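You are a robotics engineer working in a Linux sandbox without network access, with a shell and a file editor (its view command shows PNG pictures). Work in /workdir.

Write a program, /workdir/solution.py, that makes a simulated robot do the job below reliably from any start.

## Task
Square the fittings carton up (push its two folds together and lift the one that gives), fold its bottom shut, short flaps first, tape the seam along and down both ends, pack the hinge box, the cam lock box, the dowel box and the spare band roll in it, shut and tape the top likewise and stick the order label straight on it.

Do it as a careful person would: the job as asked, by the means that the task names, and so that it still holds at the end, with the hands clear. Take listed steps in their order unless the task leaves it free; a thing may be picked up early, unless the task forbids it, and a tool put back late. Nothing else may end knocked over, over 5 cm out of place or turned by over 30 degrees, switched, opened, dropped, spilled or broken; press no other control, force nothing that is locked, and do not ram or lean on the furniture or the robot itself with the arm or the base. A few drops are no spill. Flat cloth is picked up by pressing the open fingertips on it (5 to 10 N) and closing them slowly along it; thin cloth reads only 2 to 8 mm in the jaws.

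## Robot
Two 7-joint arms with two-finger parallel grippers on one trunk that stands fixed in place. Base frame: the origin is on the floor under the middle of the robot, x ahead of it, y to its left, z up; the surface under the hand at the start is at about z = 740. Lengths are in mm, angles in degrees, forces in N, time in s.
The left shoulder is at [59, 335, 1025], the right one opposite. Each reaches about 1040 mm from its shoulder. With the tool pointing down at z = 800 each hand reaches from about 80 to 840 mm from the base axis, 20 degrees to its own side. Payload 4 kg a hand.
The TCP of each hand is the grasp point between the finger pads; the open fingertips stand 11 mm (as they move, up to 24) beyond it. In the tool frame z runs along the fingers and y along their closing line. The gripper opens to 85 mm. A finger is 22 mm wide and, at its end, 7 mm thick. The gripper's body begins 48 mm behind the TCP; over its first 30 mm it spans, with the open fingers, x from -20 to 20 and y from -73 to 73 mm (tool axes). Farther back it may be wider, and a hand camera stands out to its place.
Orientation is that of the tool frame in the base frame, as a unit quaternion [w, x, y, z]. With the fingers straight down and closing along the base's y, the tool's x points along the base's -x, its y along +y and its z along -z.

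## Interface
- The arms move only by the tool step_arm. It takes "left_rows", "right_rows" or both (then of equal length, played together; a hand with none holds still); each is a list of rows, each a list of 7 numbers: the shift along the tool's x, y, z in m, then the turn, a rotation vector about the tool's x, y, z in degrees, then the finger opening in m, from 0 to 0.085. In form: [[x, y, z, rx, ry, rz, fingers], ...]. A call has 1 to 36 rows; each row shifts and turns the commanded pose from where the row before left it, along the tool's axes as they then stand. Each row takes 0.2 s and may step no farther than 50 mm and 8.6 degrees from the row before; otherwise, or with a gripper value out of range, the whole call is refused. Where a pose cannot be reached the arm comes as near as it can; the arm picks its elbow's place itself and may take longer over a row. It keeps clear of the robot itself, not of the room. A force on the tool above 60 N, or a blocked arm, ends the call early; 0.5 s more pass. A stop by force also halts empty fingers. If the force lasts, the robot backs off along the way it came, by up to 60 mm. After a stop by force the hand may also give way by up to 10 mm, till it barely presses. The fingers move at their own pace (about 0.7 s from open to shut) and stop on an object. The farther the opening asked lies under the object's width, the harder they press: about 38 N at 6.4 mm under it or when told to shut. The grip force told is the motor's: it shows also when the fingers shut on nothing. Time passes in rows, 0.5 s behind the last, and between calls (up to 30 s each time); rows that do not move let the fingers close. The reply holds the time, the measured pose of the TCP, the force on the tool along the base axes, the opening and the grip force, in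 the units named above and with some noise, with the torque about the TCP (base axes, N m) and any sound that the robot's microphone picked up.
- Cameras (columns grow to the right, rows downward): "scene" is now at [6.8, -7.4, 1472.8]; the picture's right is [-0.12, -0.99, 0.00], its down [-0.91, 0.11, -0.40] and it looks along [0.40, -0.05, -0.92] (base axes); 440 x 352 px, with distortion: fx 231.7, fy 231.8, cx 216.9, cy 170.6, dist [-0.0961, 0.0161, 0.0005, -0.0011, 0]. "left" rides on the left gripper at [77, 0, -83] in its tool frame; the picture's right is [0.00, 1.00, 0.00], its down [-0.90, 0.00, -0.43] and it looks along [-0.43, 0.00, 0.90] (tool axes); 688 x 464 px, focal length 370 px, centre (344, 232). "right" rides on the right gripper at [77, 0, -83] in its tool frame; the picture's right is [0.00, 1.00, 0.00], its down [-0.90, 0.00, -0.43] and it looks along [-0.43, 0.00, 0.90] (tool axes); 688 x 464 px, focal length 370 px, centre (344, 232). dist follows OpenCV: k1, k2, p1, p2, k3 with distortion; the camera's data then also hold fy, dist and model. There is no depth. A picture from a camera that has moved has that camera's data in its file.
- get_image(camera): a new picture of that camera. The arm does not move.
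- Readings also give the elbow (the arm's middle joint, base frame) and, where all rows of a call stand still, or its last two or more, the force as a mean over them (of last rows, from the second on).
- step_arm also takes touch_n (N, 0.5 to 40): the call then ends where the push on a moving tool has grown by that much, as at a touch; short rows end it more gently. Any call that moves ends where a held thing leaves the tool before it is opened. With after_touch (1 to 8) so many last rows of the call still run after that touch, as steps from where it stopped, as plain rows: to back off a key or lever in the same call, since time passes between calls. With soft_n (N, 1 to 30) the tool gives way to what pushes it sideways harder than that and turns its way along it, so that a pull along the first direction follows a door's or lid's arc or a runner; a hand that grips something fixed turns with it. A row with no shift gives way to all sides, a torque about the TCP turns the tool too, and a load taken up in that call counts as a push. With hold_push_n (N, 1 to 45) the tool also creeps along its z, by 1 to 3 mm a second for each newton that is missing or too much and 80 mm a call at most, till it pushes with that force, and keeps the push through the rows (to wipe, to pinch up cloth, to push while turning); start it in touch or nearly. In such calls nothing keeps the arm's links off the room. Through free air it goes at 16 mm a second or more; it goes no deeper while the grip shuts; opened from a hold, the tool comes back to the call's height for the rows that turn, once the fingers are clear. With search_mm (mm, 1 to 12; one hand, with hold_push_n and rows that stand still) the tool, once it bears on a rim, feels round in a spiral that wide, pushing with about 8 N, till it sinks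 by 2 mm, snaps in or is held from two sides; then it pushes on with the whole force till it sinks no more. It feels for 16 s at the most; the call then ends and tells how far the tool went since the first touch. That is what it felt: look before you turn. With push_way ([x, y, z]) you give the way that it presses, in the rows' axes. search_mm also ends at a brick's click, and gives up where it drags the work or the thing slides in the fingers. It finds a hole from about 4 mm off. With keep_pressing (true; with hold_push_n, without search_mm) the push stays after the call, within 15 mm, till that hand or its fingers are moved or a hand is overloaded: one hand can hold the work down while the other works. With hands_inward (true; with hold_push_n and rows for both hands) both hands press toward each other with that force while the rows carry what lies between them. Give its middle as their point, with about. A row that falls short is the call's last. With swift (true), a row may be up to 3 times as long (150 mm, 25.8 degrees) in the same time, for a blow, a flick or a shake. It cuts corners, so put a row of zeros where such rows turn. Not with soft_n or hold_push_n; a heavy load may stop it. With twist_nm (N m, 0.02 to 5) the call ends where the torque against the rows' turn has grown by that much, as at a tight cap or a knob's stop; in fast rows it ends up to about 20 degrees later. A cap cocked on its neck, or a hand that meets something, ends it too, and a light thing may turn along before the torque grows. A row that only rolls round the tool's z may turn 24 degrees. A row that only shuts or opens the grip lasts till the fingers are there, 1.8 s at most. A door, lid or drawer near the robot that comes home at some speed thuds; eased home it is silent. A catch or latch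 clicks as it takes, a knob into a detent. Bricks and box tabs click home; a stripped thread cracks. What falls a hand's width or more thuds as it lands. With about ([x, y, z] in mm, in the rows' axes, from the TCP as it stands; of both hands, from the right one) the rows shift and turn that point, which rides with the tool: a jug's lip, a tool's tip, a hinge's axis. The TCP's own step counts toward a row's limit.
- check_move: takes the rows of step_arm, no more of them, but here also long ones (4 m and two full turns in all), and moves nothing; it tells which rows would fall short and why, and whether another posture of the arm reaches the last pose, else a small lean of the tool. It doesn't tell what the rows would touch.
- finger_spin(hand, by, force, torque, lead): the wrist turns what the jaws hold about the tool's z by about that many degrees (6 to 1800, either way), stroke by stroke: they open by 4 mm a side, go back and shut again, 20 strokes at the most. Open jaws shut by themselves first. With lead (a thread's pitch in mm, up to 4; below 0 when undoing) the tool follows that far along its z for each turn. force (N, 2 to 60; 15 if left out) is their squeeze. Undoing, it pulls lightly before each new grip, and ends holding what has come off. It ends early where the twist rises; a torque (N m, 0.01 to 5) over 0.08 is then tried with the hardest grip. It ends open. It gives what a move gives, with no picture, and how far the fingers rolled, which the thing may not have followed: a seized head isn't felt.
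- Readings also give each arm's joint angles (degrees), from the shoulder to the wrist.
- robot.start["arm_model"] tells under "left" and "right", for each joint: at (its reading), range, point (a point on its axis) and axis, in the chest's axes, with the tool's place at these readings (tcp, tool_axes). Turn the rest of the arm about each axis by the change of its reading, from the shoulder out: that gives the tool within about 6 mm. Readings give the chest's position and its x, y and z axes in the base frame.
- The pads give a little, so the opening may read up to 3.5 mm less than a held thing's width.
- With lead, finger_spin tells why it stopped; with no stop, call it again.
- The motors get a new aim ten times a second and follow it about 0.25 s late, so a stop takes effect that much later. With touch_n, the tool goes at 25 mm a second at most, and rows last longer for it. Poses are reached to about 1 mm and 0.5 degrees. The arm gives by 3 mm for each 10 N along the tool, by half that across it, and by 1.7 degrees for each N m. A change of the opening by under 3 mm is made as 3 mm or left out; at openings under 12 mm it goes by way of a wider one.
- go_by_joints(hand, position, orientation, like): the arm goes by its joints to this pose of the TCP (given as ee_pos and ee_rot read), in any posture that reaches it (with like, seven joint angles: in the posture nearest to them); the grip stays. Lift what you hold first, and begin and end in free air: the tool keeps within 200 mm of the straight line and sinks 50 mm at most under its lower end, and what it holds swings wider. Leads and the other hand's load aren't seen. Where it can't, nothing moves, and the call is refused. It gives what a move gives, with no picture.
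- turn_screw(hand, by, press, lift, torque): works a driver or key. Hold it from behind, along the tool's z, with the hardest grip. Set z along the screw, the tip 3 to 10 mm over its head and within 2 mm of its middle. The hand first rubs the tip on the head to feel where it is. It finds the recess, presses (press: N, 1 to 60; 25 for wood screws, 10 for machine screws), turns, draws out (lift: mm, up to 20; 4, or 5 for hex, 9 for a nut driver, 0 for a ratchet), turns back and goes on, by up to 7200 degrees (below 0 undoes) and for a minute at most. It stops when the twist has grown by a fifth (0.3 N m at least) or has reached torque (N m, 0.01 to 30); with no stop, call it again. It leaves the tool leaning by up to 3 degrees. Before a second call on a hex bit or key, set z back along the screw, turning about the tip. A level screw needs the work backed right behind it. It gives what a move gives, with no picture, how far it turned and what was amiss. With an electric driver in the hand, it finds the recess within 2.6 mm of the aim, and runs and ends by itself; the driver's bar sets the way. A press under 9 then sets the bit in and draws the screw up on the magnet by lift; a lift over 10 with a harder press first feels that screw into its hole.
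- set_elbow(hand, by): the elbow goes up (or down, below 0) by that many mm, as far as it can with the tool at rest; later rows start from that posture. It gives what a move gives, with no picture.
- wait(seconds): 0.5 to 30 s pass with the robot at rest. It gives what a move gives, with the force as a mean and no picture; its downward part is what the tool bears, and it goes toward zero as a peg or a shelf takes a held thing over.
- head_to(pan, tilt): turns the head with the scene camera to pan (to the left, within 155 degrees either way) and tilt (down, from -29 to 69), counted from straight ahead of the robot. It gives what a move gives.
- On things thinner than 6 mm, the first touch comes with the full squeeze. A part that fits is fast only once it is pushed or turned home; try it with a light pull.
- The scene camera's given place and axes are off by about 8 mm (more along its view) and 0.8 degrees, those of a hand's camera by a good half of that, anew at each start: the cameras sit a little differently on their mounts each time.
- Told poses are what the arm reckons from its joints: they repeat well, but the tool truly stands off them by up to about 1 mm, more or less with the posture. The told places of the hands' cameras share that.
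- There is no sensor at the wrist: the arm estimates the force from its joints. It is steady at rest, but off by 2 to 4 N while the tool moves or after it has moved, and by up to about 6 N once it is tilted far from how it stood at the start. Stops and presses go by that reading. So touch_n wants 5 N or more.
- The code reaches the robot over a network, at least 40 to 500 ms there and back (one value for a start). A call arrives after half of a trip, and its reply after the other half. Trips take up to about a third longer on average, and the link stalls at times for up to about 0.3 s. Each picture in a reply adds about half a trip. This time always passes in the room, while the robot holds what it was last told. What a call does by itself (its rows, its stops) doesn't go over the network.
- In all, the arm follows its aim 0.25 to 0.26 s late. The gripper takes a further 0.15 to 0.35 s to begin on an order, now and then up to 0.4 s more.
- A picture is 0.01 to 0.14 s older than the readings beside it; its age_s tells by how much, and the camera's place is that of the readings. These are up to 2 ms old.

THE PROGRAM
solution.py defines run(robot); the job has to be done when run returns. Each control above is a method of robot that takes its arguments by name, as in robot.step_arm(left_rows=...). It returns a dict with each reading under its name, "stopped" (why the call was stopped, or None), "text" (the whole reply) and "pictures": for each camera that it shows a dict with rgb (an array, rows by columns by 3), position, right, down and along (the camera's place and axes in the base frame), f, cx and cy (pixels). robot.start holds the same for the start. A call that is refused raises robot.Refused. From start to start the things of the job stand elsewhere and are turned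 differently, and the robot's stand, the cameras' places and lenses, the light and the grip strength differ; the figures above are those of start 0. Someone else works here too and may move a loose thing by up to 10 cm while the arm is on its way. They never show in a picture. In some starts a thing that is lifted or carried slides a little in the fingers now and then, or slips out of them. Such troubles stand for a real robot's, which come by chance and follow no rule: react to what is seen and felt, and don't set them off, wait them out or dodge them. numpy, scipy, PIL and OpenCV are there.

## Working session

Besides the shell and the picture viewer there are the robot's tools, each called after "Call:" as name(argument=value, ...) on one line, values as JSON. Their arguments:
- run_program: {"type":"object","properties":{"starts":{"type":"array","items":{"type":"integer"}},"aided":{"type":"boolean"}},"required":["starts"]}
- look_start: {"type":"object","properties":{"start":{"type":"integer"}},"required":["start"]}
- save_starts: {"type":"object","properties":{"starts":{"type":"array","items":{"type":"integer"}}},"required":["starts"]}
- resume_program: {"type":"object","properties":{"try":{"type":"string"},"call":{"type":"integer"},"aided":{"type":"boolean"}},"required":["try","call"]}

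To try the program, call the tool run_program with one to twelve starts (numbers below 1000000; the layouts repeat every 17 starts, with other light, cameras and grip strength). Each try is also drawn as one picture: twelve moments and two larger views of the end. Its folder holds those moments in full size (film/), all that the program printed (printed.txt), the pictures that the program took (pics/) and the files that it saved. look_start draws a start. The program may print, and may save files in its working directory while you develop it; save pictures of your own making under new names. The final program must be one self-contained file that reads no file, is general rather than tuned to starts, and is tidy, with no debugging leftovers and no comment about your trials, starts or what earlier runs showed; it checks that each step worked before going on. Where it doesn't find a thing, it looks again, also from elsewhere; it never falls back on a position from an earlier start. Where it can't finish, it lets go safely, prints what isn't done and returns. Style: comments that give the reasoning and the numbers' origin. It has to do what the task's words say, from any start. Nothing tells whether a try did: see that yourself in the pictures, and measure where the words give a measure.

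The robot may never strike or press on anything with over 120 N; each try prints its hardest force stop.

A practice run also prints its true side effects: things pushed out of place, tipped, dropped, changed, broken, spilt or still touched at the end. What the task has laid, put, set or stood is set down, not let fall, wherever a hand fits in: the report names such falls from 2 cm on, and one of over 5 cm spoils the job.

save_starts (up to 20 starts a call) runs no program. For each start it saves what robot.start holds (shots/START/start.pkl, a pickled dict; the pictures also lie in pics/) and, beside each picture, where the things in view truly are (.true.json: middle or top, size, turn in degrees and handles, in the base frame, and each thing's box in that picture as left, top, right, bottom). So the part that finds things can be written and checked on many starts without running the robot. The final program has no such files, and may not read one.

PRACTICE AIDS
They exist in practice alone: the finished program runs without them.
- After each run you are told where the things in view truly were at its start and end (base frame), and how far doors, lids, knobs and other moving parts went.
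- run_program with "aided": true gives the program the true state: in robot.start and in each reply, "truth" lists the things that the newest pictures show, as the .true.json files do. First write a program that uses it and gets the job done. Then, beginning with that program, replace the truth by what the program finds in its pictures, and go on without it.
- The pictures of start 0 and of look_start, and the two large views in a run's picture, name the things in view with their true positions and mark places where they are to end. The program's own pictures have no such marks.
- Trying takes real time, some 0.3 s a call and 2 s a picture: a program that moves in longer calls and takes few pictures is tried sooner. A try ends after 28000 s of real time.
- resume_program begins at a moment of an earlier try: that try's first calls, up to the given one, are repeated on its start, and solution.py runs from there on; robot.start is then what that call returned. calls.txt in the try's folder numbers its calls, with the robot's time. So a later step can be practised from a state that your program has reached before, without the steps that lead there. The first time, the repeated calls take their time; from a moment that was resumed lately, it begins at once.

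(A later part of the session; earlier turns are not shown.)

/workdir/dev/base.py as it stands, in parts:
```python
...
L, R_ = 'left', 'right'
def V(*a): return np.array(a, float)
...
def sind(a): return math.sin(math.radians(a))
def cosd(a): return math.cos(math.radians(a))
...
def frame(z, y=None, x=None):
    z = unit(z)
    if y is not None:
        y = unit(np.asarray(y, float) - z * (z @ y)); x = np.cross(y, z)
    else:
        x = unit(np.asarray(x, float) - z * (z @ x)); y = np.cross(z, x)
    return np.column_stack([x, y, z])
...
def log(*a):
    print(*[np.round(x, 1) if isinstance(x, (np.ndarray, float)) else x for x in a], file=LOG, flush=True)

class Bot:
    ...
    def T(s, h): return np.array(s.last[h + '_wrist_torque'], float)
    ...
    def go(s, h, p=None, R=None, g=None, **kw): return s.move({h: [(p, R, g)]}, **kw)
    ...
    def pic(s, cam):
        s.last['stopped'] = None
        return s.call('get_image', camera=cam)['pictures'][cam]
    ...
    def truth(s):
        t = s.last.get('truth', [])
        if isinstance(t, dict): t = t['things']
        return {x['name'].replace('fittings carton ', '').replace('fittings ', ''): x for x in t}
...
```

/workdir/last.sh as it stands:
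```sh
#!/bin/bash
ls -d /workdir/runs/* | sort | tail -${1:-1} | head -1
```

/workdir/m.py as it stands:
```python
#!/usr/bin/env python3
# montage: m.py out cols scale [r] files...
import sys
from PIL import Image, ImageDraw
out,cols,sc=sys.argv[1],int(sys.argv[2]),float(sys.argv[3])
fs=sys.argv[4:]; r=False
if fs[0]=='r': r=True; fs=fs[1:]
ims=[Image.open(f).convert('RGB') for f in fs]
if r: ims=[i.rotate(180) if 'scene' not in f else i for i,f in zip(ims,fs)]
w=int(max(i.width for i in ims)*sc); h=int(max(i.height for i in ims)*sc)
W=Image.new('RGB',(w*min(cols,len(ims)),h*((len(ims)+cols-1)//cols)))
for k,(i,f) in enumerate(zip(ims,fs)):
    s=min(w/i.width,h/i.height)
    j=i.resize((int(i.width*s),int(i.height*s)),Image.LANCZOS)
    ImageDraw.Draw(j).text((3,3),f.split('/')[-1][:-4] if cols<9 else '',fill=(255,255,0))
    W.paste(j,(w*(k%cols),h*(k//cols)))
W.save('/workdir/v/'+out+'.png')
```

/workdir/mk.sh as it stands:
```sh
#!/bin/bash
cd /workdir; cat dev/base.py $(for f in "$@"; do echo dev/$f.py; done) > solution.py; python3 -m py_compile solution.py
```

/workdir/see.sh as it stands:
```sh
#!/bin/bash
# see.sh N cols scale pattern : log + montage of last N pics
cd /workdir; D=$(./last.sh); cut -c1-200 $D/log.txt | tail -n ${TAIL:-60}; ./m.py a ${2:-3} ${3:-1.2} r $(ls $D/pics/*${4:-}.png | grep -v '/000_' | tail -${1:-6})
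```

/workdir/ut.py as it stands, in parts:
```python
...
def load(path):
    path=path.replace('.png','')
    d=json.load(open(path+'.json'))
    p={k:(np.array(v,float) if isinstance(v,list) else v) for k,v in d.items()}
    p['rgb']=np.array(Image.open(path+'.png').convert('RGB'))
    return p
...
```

View /workdir/v/a.png

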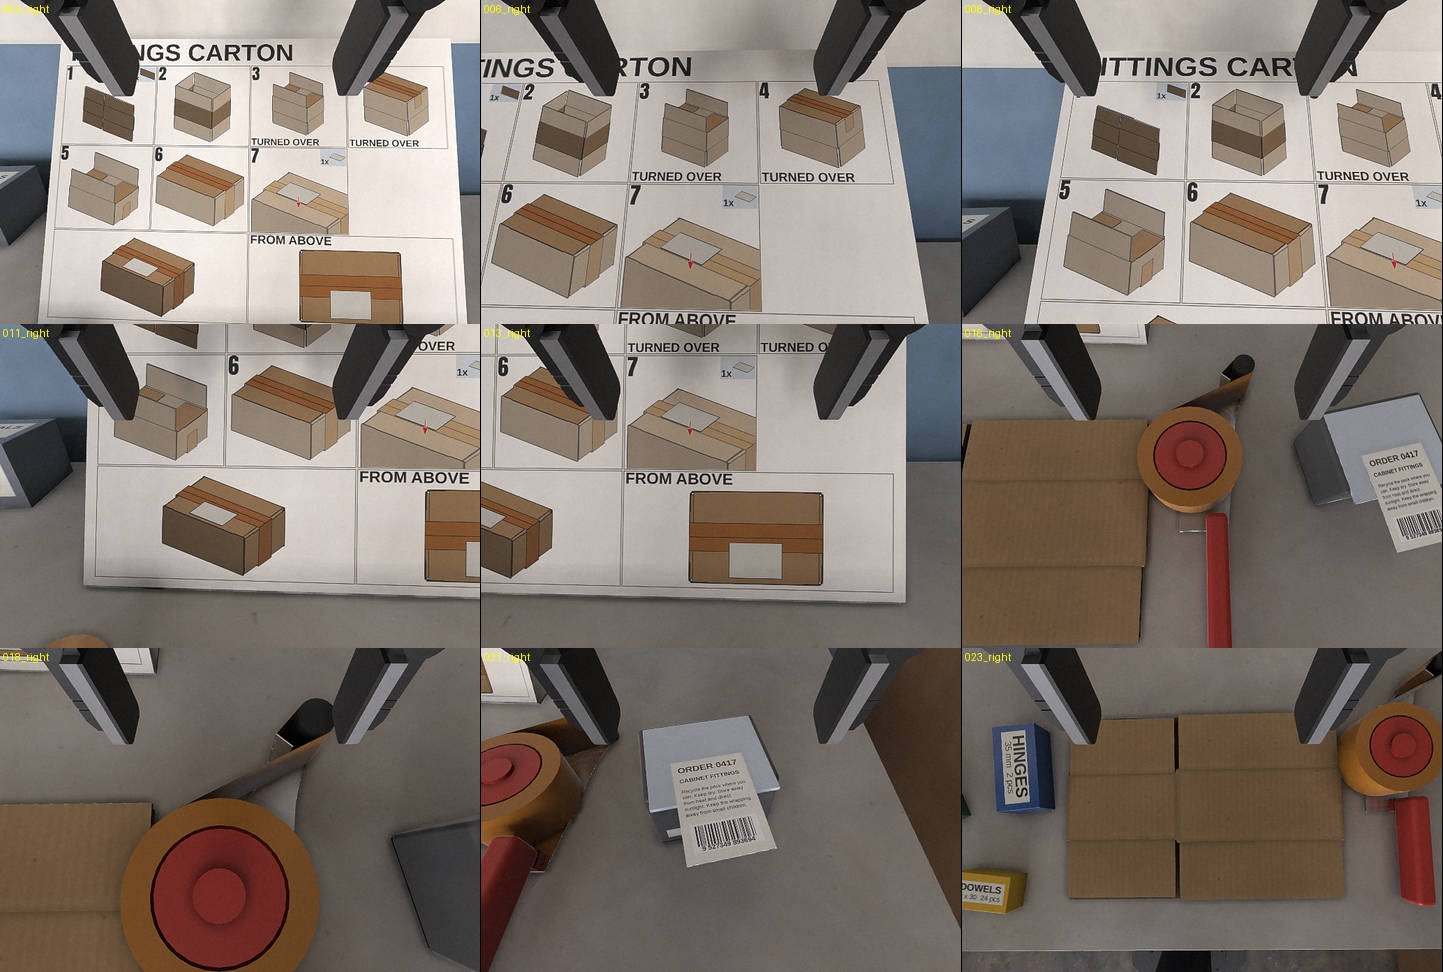

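```bash
cd /workdir; ./m.py a 3 0.8 r runs/003_start0/pics/0{07,13,19,25,32,38,44,51}_right.png runs/013_start10/pics/039_left.png
```

```text
(no output)
```

View /workdir/v/a.png

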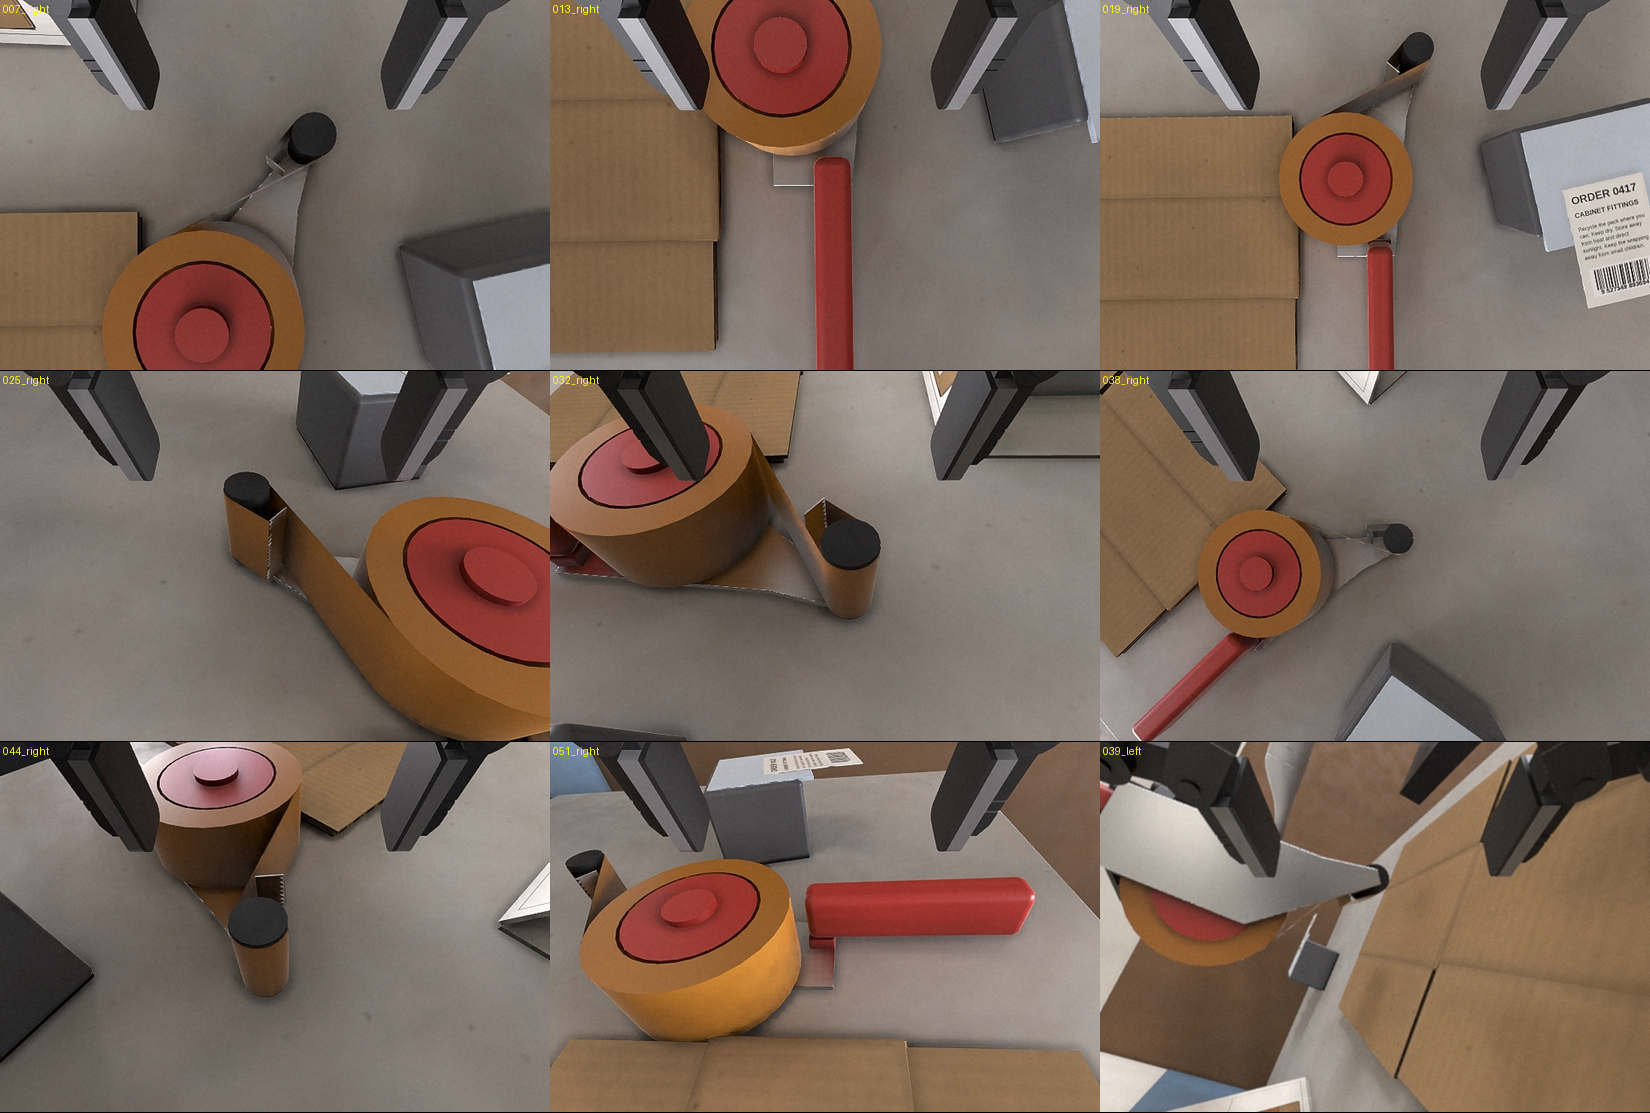

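```bash
cd /workdir; cat > dev/e1.py <<'EOF'
def gunpose(P, t, phi):
    gx = -Z * cosd(phi) - t * sind(phi); gy = -t * cosd(phi) + Z * sind(phi); gz = np.cross(gx, gy)
    return P - 183 * gx + 32 * gy, frame(-gz, x=gx)
def run(robot):
    b = Bot(robot)
    b.grip[R_] = 0; b.grip[L] = 0
    b.go(L, b.p(L) - 10 * Z)
    t = -X
    def gp(x, z, phi):
        p, R = gunpose(V(x, 0, z), t, phi); return p - R[:, 2] * 8, R
    def st(tag): b.st(tag, [R_]); log('   T', b.T(R_), b.last.get('sound'), b.last['text'].split('\n')[-1][:100])
    for phi in (45, -30, 70):
        b.go(R_, *gp(680, 800, phi), hold=3); st('above %d' % phi)
        b.go(R_, *gp(680, 752, phi), mm=5, hold=10); st('press'); b.pic('left')
        b.go(R_, *gp(650, 752, phi), mm=4); st('run')
        b.go(R_, *gp(620, 752, phi), mm=4); st('run')
        b.go(R_, *gp(620, 800, phi), mm=4, hold=3); st('lift'); b.pic('left')
    b.pic('scene')
    log([n for n in b.truth()])
EOF
./mk.sh arm e1
```

```text
(no output)
```

Call:
resume_program(try="012_start10", call=14, aided=true)

```text
start 10: the program ran to its end; ended at 95 s after 23 calls; force stops 0; side effects: pk carton left is still touched; pk gun is still touched; picture: runs/014_start10/film.png
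truly, at the start (base frame, mm): fittings carton middle [565.0, 115.0, 742.0], turned -90.0 degrees; hinge box middle [520.0, 476.0, 757.0], turned -166.0 degrees; fittings carton inside top [523.0, 115.0, 818.0], turned -90.0 degrees; cam lock box middle [757.0, 216.0, 755.0], turned 80.0 degrees; dowel box middle [703.0, 437.0, 756.0], turned 179.0 degrees; spare band roll middle [425.0, 279.0, 751.0], turned -145.0 degrees; order label middle [602.0, -400.0, 815.0], turned -90.0 degrees; fittings carton back bottom flap middle [479.0, -35.0, 751.0], turned to 0.0 degrees (shut 90.0, open 0.0); fittings carton back wall middle [565.0, -35.0, 751.0], turned to 178.0 degrees (shut 90.0, open 0.0); fittings carton left bottom flap middle [483.0, 150.0, 748.0], turned to 0.0 degrees (shut 90.0, open 0.0); red tape gun middle [588.0, -245.0, 769.0], turned 0.0 degrees; fittings carton back top flap middle [651.0, -35.0, 751.0], turned to 0.0 degrees (shut 90.0, open 0.0); fittings carton left wall middle [565.0, 150.0, 748.0], turned to 2.0 degrees (shut 90.0, open 0.0); fittings carton front bottom flap middle [479.0, 115.0, 742.0], turned to 0.0 degrees (shut 90.0, open 0.0); fittings carton left top flap middle [647.0, 150.0, 748.0], turned to 0.0 degrees (shut 90.0, open 0.0); fittings carton front top flap middle [651.0, 115.0, 742.0], turned to 0.0 degrees (shut 90.0, open 0.0)
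truly, at the end (base frame, mm): fittings carton middle [566.0, 114.0, 742.0], turned -90.0 degrees; hinge box middle [520.0, 476.0, 757.0], turned -166.0 degrees; fittings carton inside top [524.0, 114.0, 818.0], turned -90.0 degrees; cam lock box middle [757.0, 216.0, 755.0], turned 80.0 degrees; spare band roll middle [425.0, 279.0, 751.0], turned -145.0 degrees; order label middle [602.0, -400.0, 815.0], turned -90.0 degrees; fittings carton left wall middle [566.0, 149.0, 748.0], turned to 2.1 degrees (shut 90.0, open 0.0); red tape gun middle [494.0, 3.0, 902.0], turned -3.0 degrees; fittings carton left top flap middle [648.0, 149.0, 748.0], turned to 0.0 degrees (shut 90.0, open 0.0); fittings carton left bottom flap middle [484.0, 149.0, 748.0], turned to 0.0 degrees (shut 90.0, open 0.0); fittings carton front top flap middle [652.0, 114.0, 742.0], turned to 0.1 degrees (shut 90.0, open 0.0); fittings carton front bottom flap middle [480.0, 114.0, 742.0], turned to 0.0 degrees (shut 90.0, open 0.0); fittings carton back bottom flap middle [479.0, -36.0, 751.0], turned to 0.0 degrees (shut 90.0, open 0.0); fittings carton back wall middle [565.0, -36.0, 751.0], turned to 178.0 degrees (shut 90.0, open 0.0); fittings carton back top flap middle [652.0, -36.0, 751.0], turned to 0.5 degrees (shut 90.0, open 0.0); carton leaflet middle [899.0, 20.0, 873.0], turned -90.0 degrees
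truly, parts that move: fittings carton back bottom flap turns from 90 (shut) to 0 (open) degrees: 0 at the start, 0 to 0 on the way, 0 at the end; fittings carton back wall turns from 90 (shut) to 0 (open) degrees: 178 at the start, 178 to 178 on the way, 178 at the end; fittings carton left bottom flap turns from 90 (shut) to 0 (open) degrees: 0 at the start, 0 to 0 on the way, 0 at the end; fittings carton back top flap turns from 90 (shut) to 0 (open) degrees: 0 at the start, 0 to 0.6 on the way, 0.5 at the end; fittings carton left wall turns from 90 (shut) to 0 (open) degrees: 2 at the start, 2 to 2.1 on the way, 2.1 at the end; fittings carton front bottom flap turns from 90 (shut) to 0 (open) degrees: 0 at the start, 0 to 0 on the way, 0 at the end; fittings carton left top flap turns from 90 (shut) to 0 (open) degrees: 0 at the start, 0 to 0 on the way, 0 at the end; fittings carton front top flap turns from 90 (shut) to 0 (open) degrees: 0 at the start, 0 to 0.1 on the way, 0.1 at the end
```

```bash
cd /workdir; ./see.sh 6 3 0.8 left
```

```text
2 above 45 r[573 -8 953] e[-0 0 1] F[2 0 -3] | 566,114,742 y-90 t0 W 2.1 . 178 B 0 . 0 0 T 0 . 0 0
   T [-0.3  0.4  0.7] None head pan, tilt: [0.0, 55.0]
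3 press r[572 -7 911] e[-2 1 7] F[-1 -1 8] | 566,114,742 y-90 t0 W 2.1 . 178 B 0 . 0 0 T 0 . 0 0
   T [-0.4 -0.7  0.4] None head pan, tilt: [0.0, 55.0]
5 run r[542 -8 909] e[-1 0 5] F[2 -1 5] | 566,114,742 y-90 t0 W 2.1 . 178 B 0 . 0 0 T 0 . 0 0
   T [-0.2 -0.8  0.6] None head pan, tilt: [0.0, 55.0]
6 run r[512 -7 910] e[-2 1 6] F[2 0 6] | 566,114,742 y-90 t0 W 2.1 . 178 B 0 . 0 0 T 0 . 0 0
   T [-0.1 -0.8  0.7] None head pan, tilt: [0.0, 55.0]
7 lift r[512 -8 952] e[-2 0 0] F[2 0 -4] | 566,114,742 y-90 t0 W 2.1 . 178 B 0 . 0 0 T 0 . 0 0
   T [-0.   0.4  0.6] None head pan, tilt: [0.0, 55.0]
9 above -30 r[790 -7 942] e[-9 1 -0] F[1 0 -4] | 566,114,742 y-90 t0 W 2.1 . 178 B 0 . 0 0 T 0 . 0 0
   T [-0.3  0.1  0.7] None head pan, tilt: [0.0, 55.0]
10 press r[789 -7 908] e[-10 1 14] F[0 0 -4] | 566,114,742 y-90 t0 W 2.1 . 178 B 0 . 0 0 T 0 . 0 0
   T [-0.2  0.1  0.6] None head pan, tilt: [0.0, 55.0]
12 run r[759 -7 908] e[-10 1 14] F[1 -1 -3] | 566,114,742 y-90 t0 W 2.1 . 178 B 0 . 0 0 T 0 . 0 0
   T [-0.2  0.3  0.6] None head pan, tilt: [0.0, 55.0]
13 run r[730 -6 908] e[-9 2 13] F[2 0 1] | 566,114,742 y-90 t0 W 2.1 . 178 B 0 . 0 0 T 0 . 0 0
   T [-0.3  0.5  0.6] None head pan, tilt: [0.0, 55.0]
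14 lift r[728 -7 955] e[-11 1 13] F[1 -1 -3] | 566,114,742 y-90 t0 W 2.1 . 178 B 0 . 0 0 T 0 . 0 0
   T [-0.3  0.1  0.6] None head pan, tilt: [0.0, 55.0]
16 above 70 r[510 -4 901] e[-9 4 8] F[1 -0 -4] | 566,114,742 y-90 t0 W 2.1 . 178 B 0 . 0 0 T 0 . 0 0
   T [-0.2  0.4  0.8] None head pan, tilt: [0.0, 55.0]
17 press r[510 -4 853] e[-9 4 8] F[1 1 -2] | 566,114,742 y-90 t0 W 2.1 . 178 B 0 . 0 0 T 0 . 0 0
   T [-0.5  0.1  0.6] None head pan, tilt: [0.0, 55.0]
19 run r[480 -4 853] e[-9 4 8] F[1 0 -2] | 566,114,742 y-90 t0 W 2.1 . 178 B 0 . 0 0 T 0 . 0 0
   T [-0.1 -0.1  0.6] None head pan, tilt: [0.0, 55.0]
20 run r[450 -3 851] e[-9 5 6] F[2 0 0] | 566,114,742 y-90 t0 W 2.1 . 178 B 0 . 0 0 T 0 . 0 0
   T [-0.1 -0.2  0.8] None head pan, tilt: [0.0, 55.0]
21 lift r[449 -3 899] e[-10 5 7] F[1 0 -4] | 566,114,742 y-90 t0 W 2.1 . 178 B 0 . 0 0 T 0 . 0 0
   T [-0.1  0.5  0.7] None head pan, tilt: [0.0, 55.0]
['carton', 'hinge box', 'inside', 'cam lock box', 'spare band roll', 'order label', 'left wall', 'red tape gun', 'left top flap', 'left bottom flap', 'front top flap', 'front bottom flap', 'back botto
```

View /workdir/v/a.png

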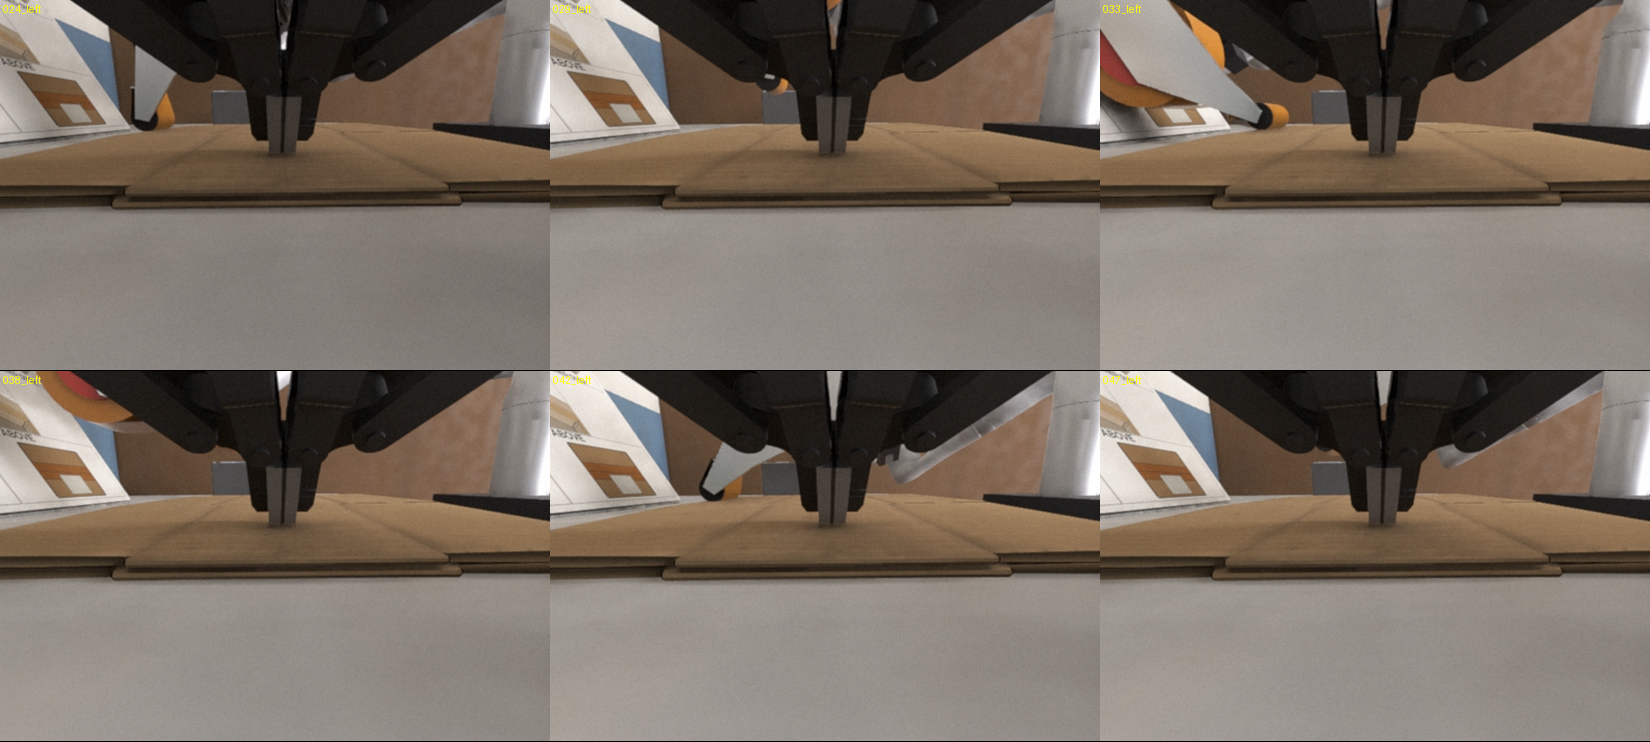

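```bash
cd /workdir; cat > dev/e1.py <<'EOF'
def gunpose(P, t, phi):
    gx = -Z * cosd(phi) - t * sind(phi); gy = -t * cosd(phi) + Z * sind(phi); gz = np.cross(gx, gy)
    return P - 183 * gx + 32 * gy, frame(-gz, x=gx)
def run(robot):
    b = Bot(robot)
    b.grip[R_] = 0; b.grip[L] = 0
    b.go(L, b.p(L) - 10 * Z)
    t = -X
    def gp(x, z, phi, y=0):
        p, R = gunpose(V(x, y, z), t, phi); return p - R[:, 2] * 8, R
    def st(tag): b.st(tag, [R_]); log('   T', b.T(R_), b.last.get('sound'))
    for phi, x, z, y in ((-36, 560, 748, 0), (20, 680, 742, 0), (20, 680, 738, -200)):
        b.go(R_, *gp(x, 800, phi, y), hold=3); st('above %d' % phi)
        b.go(R_, *gp(x, z, phi, y), mm=5, hold=10); st('press'); b.pic('left')
        b.go(R_, *gp(x-20, z, phi, y), mm=4); st('run')
        b.go(R_, *gp(x-40, z, phi, y), mm=4); st('run')
        b.go(R_, *gp(x-40, 800, phi, y), mm=4, hold=3); st('lift'); b.pic('left')
    b.pic('scene')
EOF
./mk.sh arm e1
```

```text
(no output)
```

Call:
resume_program(try="012_start10", call=14, aided=true)

```text
start 10: the program ran to its end; ended at 93 s after 23 calls; force stops 0; side effects: pk carton left is still touched; pk gun is still touched; picture: runs/015_start10/film.png
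truly, at the start (base frame, mm): fittings carton middle [565.0, 115.0, 742.0], turned -90.0 degrees; hinge box middle [520.0, 476.0, 757.0], turned -166.0 degrees; fittings carton inside top [523.0, 115.0, 818.0], turned -90.0 degrees; cam lock box middle [757.0, 216.0, 755.0], turned 80.0 degrees; dowel box middle [703.0, 437.0, 756.0], turned 179.0 degrees; spare band roll middle [425.0, 279.0, 751.0], turned -145.0 degrees; order label middle [602.0, -400.0, 815.0], turned -90.0 degrees; fittings carton back bottom flap middle [479.0, -35.0, 751.0], turned to 0.0 degrees (shut 90.0, open 0.0); fittings carton back wall middle [565.0, -35.0, 751.0], turned to 178.0 degrees (shut 90.0, open 0.0); fittings carton left bottom flap middle [483.0, 150.0, 748.0], turned to 0.0 degrees (shut 90.0, open 0.0); red tape gun middle [588.0, -245.0, 769.0], turned 0.0 degrees; fittings carton back top flap middle [651.0, -35.0, 751.0], turned to 0.0 degrees (shut 90.0, open 0.0); fittings carton left wall middle [565.0, 150.0, 748.0], turned to 2.0 degrees (shut 90.0, open 0.0); fittings carton front bottom flap middle [479.0, 115.0, 742.0], turned to 0.0 degrees (shut 90.0, open 0.0); fittings carton left top flap middle [647.0, 150.0, 748.0], turned to 0.0 degrees (shut 90.0, open 0.0); fittings carton front top flap middle [651.0, 115.0, 742.0], turned to 0.0 degrees (shut 90.0, open 0.0)
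truly, at the end (base frame, mm): fittings carton middle [566.0, 114.0, 742.0], turned -90.0 degrees; hinge box middle [520.0, 476.0, 757.0], turned -166.0 degrees; fittings carton inside top [524.0, 114.0, 818.0], turned -90.0 degrees; cam lock box middle [757.0, 216.0, 755.0], turned 80.0 degrees; spare band roll middle [425.0, 279.0, 751.0], turned -145.0 degrees; order label middle [602.0, -400.0, 815.0], turned -90.0 degrees; fittings carton left wall middle [566.0, 149.0, 748.0], turned to 2.1 degrees (shut 90.0, open 0.0); red tape gun middle [635.0, -200.0, 953.0], turned -2.0 degrees; fittings carton left top flap middle [648.0, 149.0, 748.0], turned to 0.0 degrees (shut 90.0, open 0.0); fittings carton left bottom flap middle [484.0, 149.0, 748.0], turned to 0.0 degrees (shut 90.0, open 0.0); fittings carton front top flap middle [652.0, 114.0, 742.0], turned to 0.0 degrees (shut 90.0, open 0.0); fittings carton front bottom flap middle [480.0, 114.0, 742.0], turned to 0.0 degrees (shut 90.0, open 0.0); fittings carton back wall middle [565.0, -36.0, 751.0], turned to 178.0 degrees (shut 90.0, open 0.0); fittings carton back bottom flap middle [479.0, -36.0, 751.0], turned to 0.1 degrees (shut 90.0, open 0.0); fittings carton back top flap middle [652.0, -36.0, 751.0], turned to 0.5 degrees (shut 90.0, open 0.0); order label dispenser middle [652.0, -400.0, 777.0], turned -90.0 degrees
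truly, parts that move: fittings carton back bottom flap turns from 90 (shut) to 0 (open) degrees: 0 at the start, 0 to 0.1 on the way, 0.1 at the end; fittings carton back wall turns from 90 (shut) to 0 (open) degrees: 178 at the start, 178 to 178 on the way, 178 at the end; fittings carton left bottom flap turns from 90 (shut) to 0 (open) degrees: 0 at the start, 0 to 0 on the way, 0 at the end; fittings carton back top flap turns from 90 (shut) to 0 (open) degrees: 0 at the start, 0 to 0.7 on the way, 0.5 at the end; fittings carton left wall turns from 90 (shut) to 0 (open) degrees: 2 at the start, 2 to 2.1 on the way, 2.1 at the end; fittings carton front bottom flap turns from 90 (shut) to 0 (open) degrees: 0 at the start, 0 to 0 on the way, 0 at the end; fittings carton left top flap turns from 90 (shut) to 0 (open) degrees: 0 at the start, 0 to 0 on the way, 0 at the end; fittings carton front top flap turns from 90 (shut) to 0 (open) degrees: 0 at the start, 0 to 0 on the way, 0 at the end
```

```bash
cd /workdir; ./see.sh 6 3 0.7 left | cut -c1-70
```

```text
2 above -36 r[693 -8 930] e[-0 0 0] F[2 -0 -3] | 566,114,742 y-90 t0 W
   T [-0.5 -0.   0.7] None
3 press r[694 -8 882] e[0 0 5] F[1 -1 6] | 566,114,742 y-90 t0 W 2.1 .
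   T [-0.4  1.   0.5] None
5 run r[674 -7 882] e[0 1 5] F[1 -0 7] | 566,114,742 y-90 t0 W 2.1 . 1
   T [-0.2  1.   0.4] None
6 run r[655 -7 883] e[1 1 6] F[3 0 6] | 566,114,742 y-90 t0 W 2.1 . 17
   T [-0.   0.9  0.5] None
7 lift r[652 -7 929] e[-1 1 -0] F[1 0 -4] | 566,114,742 y-90 t0 W 2.1 
   T [-0.4 -0.   0.5] None
9 above 20 r[646 -8 983] e[-1 0 0] F[2 -1 -4] | 566,114,742 y-90 t0 W 
   T [-0.1  0.3  0.6] None
10 press r[644 -7 945] e[-3 1 20] F[-2 -1 25] | 566,114,742 y-90 t0 W 
   T [ 0.1 -0.3  0.8] None
12 run r[625 -7 939] e[-3 1 14] F[1 1 18] | 566,114,742 y-90 t0 W 2.1 
   T [ 0.1 -0.7  0.8] None
13 run r[606 -8 935] e[-1 0 10] F[3 1 11] | 566,114,742 y-90 t0 W 2.1 
   T [ 0.1 -0.9  0.8] None
14 lift r[605 -8 982] e[-3 0 -1] F[1 -0 -4] | 566,114,742 y-90 t0 W 2.
   T [-0.3  0.3  0.6] None
16 above 20 r[645 -208 982] e[-2 0 -1] F[1 -1 -4] | 566,114,742 y-90 t
   T [-0.2  0.2  0.8] None
17 press r[646 -208 931] e[-2 0 10] F[-1 -1 15] | 566,114,742 y-90 t0 
   T [-0.2  0.   0.7] None
19 run r[626 -207 930] e[-1 1 9] F[2 1 12] | 566,114,742 y-90 t0 W 2.1
   T [-0.  -0.6  0.6] None
20 run r[606 -208 929] e[-1 0 8] F[2 1 12] | 566,114,742 y-90 t0 W 2.1
   T [ 0.  -0.5  0.6] None
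21 lift r[605 -208 981] e[-3 0 -2] F[1 1 -4] | 566,114,742 y-90 t0 W 2
   T [-0.1  0.2  0.4] None
```

View /workdir/v/a.png

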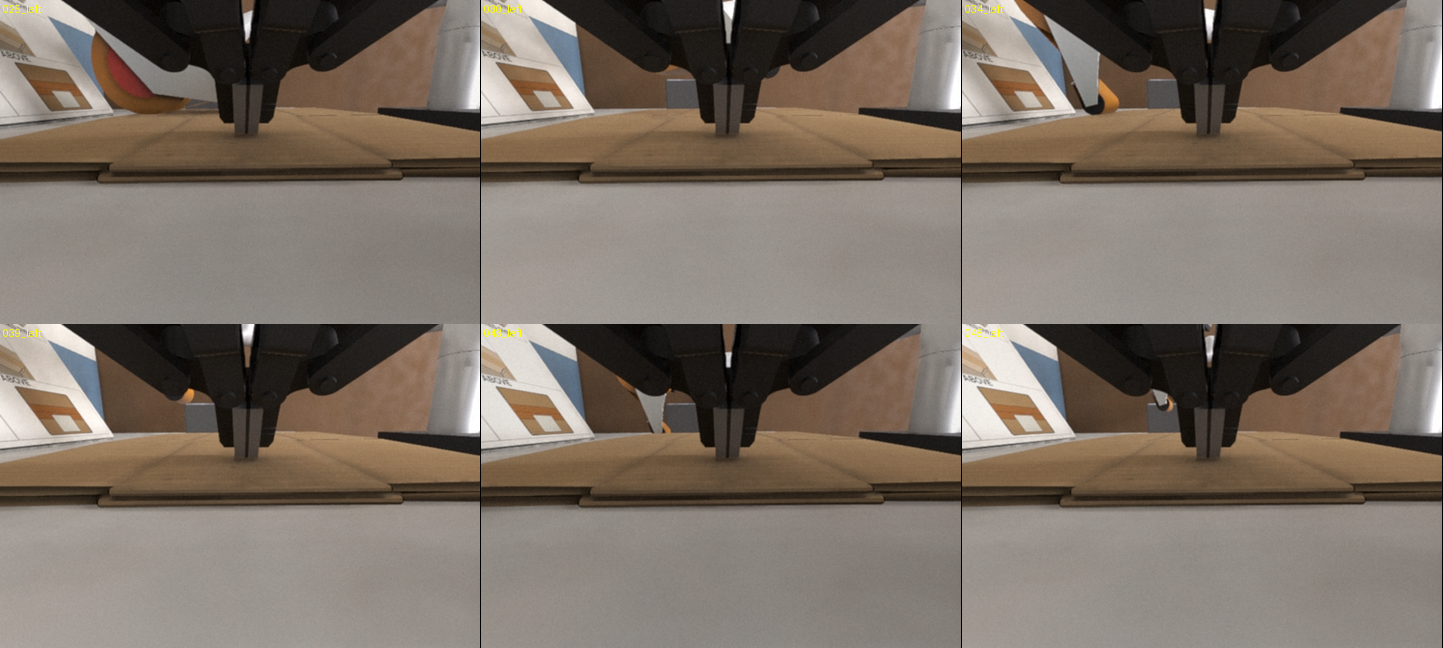

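```bash
cd /workdir
sed -n '/^def run/,$p' runs/011_start10/solution.py; cut -c1-170 runs/011_start10/log.txt; cat feas.py; python3 -c "
import pickle;s=pickle.load(open('shots/10/start.pkl','rb'));print(s['arm_model']['right']['range'],s['arm_model']['left']['range'])"
```

```text
def run(robot):
    b = Bot(robot)
    b.call('head_to', pan=0, tilt=55)
    square(b)
3 down l[565 248 764] e[0 1 -0] F[-1 -1 0] r[564 -166 771] e[-1 0 0] F[0 -1 1] | 565,115,742 y-90 t0 W 2.0 . 178 B 0 . 0 0 T 0 . 0 0
4 sq l[566 234 765] e[1 15 1] F[-2 18 3] r[566 -152 771] e[1 -14 0] F[-1 -19 4] | 566,116,742 y-90 t0 W 2.0 . 178 B 0 . 0 0 T 0 . 0 0
5 arc l[565 240 765] e[-0 1 0] F[-2 4 -2] r[567 -7 916] e[1 -2 1] F[1 -4 1] | 566,107,742 y-90 t0 W 92 . 87 B 0 . 0 0 T 0 . 0 0
6 rel l[565 239 765] e[-1 0 1] F[-2 0 0] r[567 -21 913] e[0 5 23] F[-4 -2 31] | 566,107,742 y-90 t0 W 87 . 92 B 0 . 0 0 T 0 . 0 0
7   rel72 r[568 -65 896] e[2 -1 17] F[-3 -9 28] | 566,108,742 y-90 t0 W 73 . 106 B 0 . 0 0 T 0 . 0 0
8   rel60 r[570 -92 879] e[4 -7 13] F[-0 -15 22] | 568,116,742 y-90 t0 W 58 . 121 B 0 . 0 0 T 0 . 0 0
9   rel48 r[573 -108 862] e[5 -11 12] F[-1 -21 22] | 569,123,742 y-89 t0 W 47 . 132 B 0 . 0 0 T 0 . 0 0
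10   rel36 r[575 -122 837] e[6 -15 8] F[1 -25 16] | 570,130,742 y-89 t0 W 35 . 144 B 0 . 0 0 T 0 . 0 0
12 to90 l[566 246 764] e[0 6 0] F[-1 9 -1] r[571 -7 887] e[1 -5 -1] F[0 -10 0] | 570,92,743 y-89 t0 W 104 . 76 B 0 . 0 0 T 0 . 0 0
13 held l[566 245 764] e[-0 6 0] F[-1 9 -1] r[571 -7 887] e[1 -5 -1] F[1 -9 0] | 570,89,744 y-89 t0 W 105 . 74 B 0 . 0 0 T 0 . 0 0
14   rel78 r[570 -68 883] e[-0 1 0] F[2 -0 -1] | 568,110,742 y-90 t0 W 71 . 108 B 0 . 0 0 T 0 . 0 0
15   rel66 r[568 -71 874] e[-0 1 0] F[1 0 1] | 568,110,742 y-90 t0 W 69 . 111 B 0 . 0 0 T 0 . 0 0
16   rel54 r[568 -93 858] e[0 1 -0] F[1 0 -1] | 568,110,742 y-90 t0 W 57 . 122 B 0 . 0 0 T 0 . 0 0
17   rel42 r[567 -111 840] e[-1 1 -0] F[1 -1 -0] | 568,110,742 y-90 t0 W 54 . 125 B 0 . 0 0 T 0 . 0 0
19 to105 l[566 245 762] e[0 3 0] F[-1 6 -2] r[569 8 885] e[1 -2 -1] F[1 -7 -0] | 569,107,746 y-90 t2 W 102 . 77 B 0 . 0 0 T 0 . 0 0
20   rel93 r[569 -17 889] e[-0 2 0] F[0 -1 -0] | 569,107,746 y-90 t2 W 91 . 88 B 0 . 0 0 T 0 . 0 0
21   rel81 r[569 -43 885] e[0 1 -0] F[1 -1 -1] | 569,109,744 y-90 t1 W 80 . 99 B 0 . 0 0 T 0 . 0 0
22   rel69 r[569 -66 876] e[-0 1 0] F[1 -0 0] | 568,110,742 y-90 t0 W 71 . 108 B 0 . 0 0 T 0 . 0 0
23   rel57 r[568 -87 863] e[-0 1 0] F[2 0 -1] | 568,110,742 y-90 t0 W 60 . 119 B 0 . 0 0 T 0 . 0 0
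24   rel45 r[568 -106 845] e[-0 2 0] F[1 0 0] | 568,110,742 y-90 t0 W 54 . 125 B 0 . 0 0 T 0 . 0 0
26 to105 l[566 246 763] e[0 3 0] F[-1 5 -4] r[568 8 885] e[0 -2 -1] F[0 -5 0] | 569,108,746 y-90 t2 W 102 . 77 B 0 . 0 0 T 0 . 0 0
27 held l[566 246 763] e[0 3 0] F[-1 5 -4] r[568 8 885] e[0 -2 -1] F[-0 -5 0] | 569,108,746 y-90 t2 W 102 . 77 B 0 . 0 0 T 0 . 0 0
28   rel93 r[569 -16 888] e[-0 2 -0] F[1 -0 0] | 569,107,746 y-90 t2 W 92 . 87 B 0 . 0 0 T 0 . 0 0
29   rel81 r[569 -44 885] e[-0 1 -0] F[1 -0 -1] | 569,109,744 y-90 t1 W 80 . 99 B 0 . 0 0 T 0 . 0 0
30   rel69 r[569 -66 876] e[-0 1 -1] F[1 1 -0] | 569,110,742 y-90 t0 W 71 . 108 B 0 . 0 0 T 0 . 0 0
31   rel57 r[569 -88 862] e[-0 1 -0] F[1 -1 -0] | 569,110,742 y-90 t0 W 60 . 119 B 0 . 0 0 T 0 . 0 0
32   rel45 r[569 -106 844] e[-0 2 -1] F[1 -0 1] | 569,110,742 y-90 t0 W 54 . 125 B 0 . 0 0 T 0 . 0 0
34 to120 l[566 254 761] e[1 10 0] F[-1 17 -2] r[572 33 873] e[3 -9 -2] F[1 -17 0] | 572,113,745 y-89 t0 W 114 . 65 B 0 . 0 0 T 0 . 0 0
35   rel108 r[572 20 884] e[-0 0 -1] F[2 -3 -0] | 571,104,749 y-89 t3 W 110 . 69 B 0 . 0 0 T 0 . 0 0
36   rel96 r[571 -14 888] e[0 1 -0] F[1 -1 1] | 570,107,746 y-89 t2 W 93 . 86 B 0 . 0 0 T 0 . 0 0
37   rel84 r[570 -37 886] e[0 1 -1] F[1 0 0] | 569,108,742 y-90 t0 W 84 . 95 B 0 . 0 0 T 0 . 0 0
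38   rel72 r[569 -61 879] e[-0 1 -0] F[1 0 -1] | 569,108,742 y-90 t0 W 74 . 105 B 0 . 0 0 T 0 . 0 0
39   rel60 r[569 -84 866] e[-0 2 -0] F[0 1 0] | 569,109,742 y-90 t0 W 63 . 116 B 0 . 0 0 T 0 . 0 0
40   rel48 r[569 -103 850] e[0 1 0] F[1 0 -0] | 569,109,742 y-90 t0 W 59 . 120 B 0 . 0 0 T 0 . 0 0
42 to120 l[566 252 761] e[1 9 1] F[1 15 -2] r[572 33 874] e[3 -8 -2] F[1 -13 0] | 572,108,746 y-89 t0 W 116 . 63 B 0 . 0 0 T 0 . 0 0
43 held l[566 246 761] e[0 3 0] F[0 7 -2] r[570 39 876] e[2 -2 0] F[2 -5 -0] | 570,83,749 y-90 t4 W 130 . 49 B 0 . 0 0 T 0 . 0 0
44   rel108 r[570 -9 884] e[-0 1 -0] F[0 0 -0] | 568,83,742 y-90 t0 W 107 . 72 B 0 . 0 0 T 0 . 0 0
45   rel96 r[568 -34 888] e[-0 2 -0] F[1 -0 0] | 569,83,742 y-90 t0 W 96 . 83 B 0 . 0 0 T 0 . 0 0
46   rel84 r[569 -60 886] e[-0 2 0] F[1 0 0] | 569,83,742 y-90 t0 W 85 . 94 B 0 . 0 0 T 0 . 0 0
47   rel72 r[569 -86 879] e[-0 1 0] F[2 -0 0] | 569,83,742 y-90 t0 W 85 . 94 B 0 . 0 0 T 0 . 0 0
48 later l[565 243 761] e[-0 -0 0] F[2 1 -2] r[569 -86 879] e[-0 1 0] F[2 -0 0] | 569,83,742 y-90 t0 W 85 . 94 B 0 . 0 0 T 0 . 0 0
import os; os.chdir('/tmp'); import sys; sys.path.insert(0,'/workdir')
from kin import *
exec(open('/workdir/dev/base.py').read())
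A=ARM['right']
def gunpose(P,t,phi,sx):
    gx=-Z*cosd(phi)-t*sind(phi); gy=-t*cosd(phi)+Z*sind(phi); gz=np.cross(gx,gy)
    return P-183*gx+32*gy, frame(-gz,x=sx*gx)
def traj(C,psi,zt,sx):
    t=V(-cosd(psi),sind(psi),0)
    return [gunpose(V(*C,zt+h)+s*t,t,phi,sx) for s,h,phi in [(-140,-50,-5),(-126,12,0),(-40,12,10),(40,12,25),(126,12,45),(130,-50,52),(150,-60,20)]]
rng=np.random.default_rng(0)
seeds=[rng.uniform(A.lo,A.hi)*.8 for _ in range(10)]
def best(T):
    bm=(-99,None)
    for s in seeds:
        q,e=A.ik(*T[3],s,40)
        if e>2: continue
        m=A.margin(q); ok=True; Q=[q]
        for seq in (T[4:],T[2::-1]):
            q1=q
            for p,R in seq:
                q1,e=A.ik(p,R,q1,22); m=min(m,A.margin(q1)); Q.append(q1)
                el=A.fk(q1)[2][3]
                if e>2 or el[2]<880 or el[1]>-150: ok=False;break
            if not ok: break
        if ok and m>bm[0]: bm=(m,q)
    return bm
if __name__=='__main__':
  for sx in (-1,1):
    for psi in (0,20,40,60):
        print('sx',sx,'psi',psi)
        for cx in (450,520,590,650):
            r=[best(traj((cx,cy),psi,844,sx)) for cy in (-40,60,160)]
            print('  ',cx,[int(x[0]) for x in r], r[1][1].round() if r[1][1] is not None else '')
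[[-175.0, 175.0], [-126.0, 126.0], [-175.0, 175.0], [2.0, 145.0], [-175.0, 175.0], [-117.0, 117.0], [-175.0, 175.0]] [[-175.0, 175.0], [-126.0, 126.0], [-175.0, 175.0], [2.0, 145.0], [-175.0, 175.0], [-117.0, 117.0], [-175.0, 175.0]]
```

```bash
cd /workdir; sed -n '/^def square/,/^def run/p' runs/011_start10/solution.py
```

```text
def square(b):
    c = b.truth()['carton']; C = V(*c['centre'][:2], 740); u = V(cosd(c['yaw']), sind(c['yaw']), 0); a = np.cross(Z, u)
    RLf = lambda t: frame(-Z * cosd(t) + u * sind(t), y=-u)
    RRf = lambda t: frame(-Z * cosd(t) - u * sind(t), y=-u)
    RL, RR = RLf(10), RRf(10)
    b.go2(at_tip(C - 128 * u + 100 * Z, RL), at_tip(C + 277 * u + 100 * Z, RR))
    b.go2(at_tip(C - 128 * u + 2 * Z, RL), at_tip(C + 277 * u + 8 * Z, RR), mm=20, hold=2); b.st('down')
    b.go2((b.cmd[L][0] + 28 * u,), (b.cmd[R_][0] - 28 * u,), mm=3, hold=2); b.st('sq')
    tl = b.p(L) + RL[:, 2] * 23; tr = b.p(R_) + RR[:, 2] * 23
    hub = tr - 150 * (cosd(2) * u + sind(2) * Z)
    def pose(th):
        pre = np.interp(th, [10, 30, 50], [16, 4, 2])
        lt = np.interp(th, [20, 90, 115], [10, 35, 55])
        return (at_tip(tl + (pre + 7 * (cosd(10) - cosd(lt))) * u + 7 * (sind(lt) - sind(10)) * Z, RLf(lt)), at_tip(hub + 150 * (cosd(th) * u + sind(th) * Z) - pre * unit(u * (220 + 150 * cosd(th)) + Z * 150 * sind(th)) , RR))
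    b.move({h: [pose(th)[i] for th in (10, 20, 30, 45, 60, 75, 88)] for i, h in enumerate((L, R_))}, mm=8); b.st('arc')
    # release
    p = b.cmd[R_][0]
    b.go(R_, p + 20 * u - 25 * Z, mm=6, hold=3); b.st('rel')
    W = lambda: b.truth()['left wall']['now']
    def hubnow():
        c = b.truth()['carton']; return V(*c['centre'][:2], 744) + 110 * u
    def wallpt(th, off): return hubnow() + 125 * (cosd(th) * u + sind(th) * Z) + (9 + off) * (sind(th) * u - cosd(th) * Z)
    RR = RRf(35)
    def release(top):
        th = top
        while th > 42:
            th -= 12
            b.move({R_: [at_tip(wallpt(t, 0), RR) for t in (th + 6, th)]}, mm=10, hold=3); b.st('  rel%d' % th, [R_])
            if W() > th + 5: break
        return th
    w0 = release(84)
    for top, hold in ((90, 25), (105, 0), (105, 25), (120, 0), (120, 25)):
        b.go(L, *pose(top)[0], mm=10)
        b.move({R_: [at_tip(wallpt(th, 0), RR) for th in np.linspace(w0, top, 6)]}, mm=10, hold=3); b.st('to%d' % top)
        if hold: b.call('wait', seconds=hold); b.st('held')
        w0 = release(top)
    b.call('wait', seconds=20); b.st('later')
def run(robot):
```

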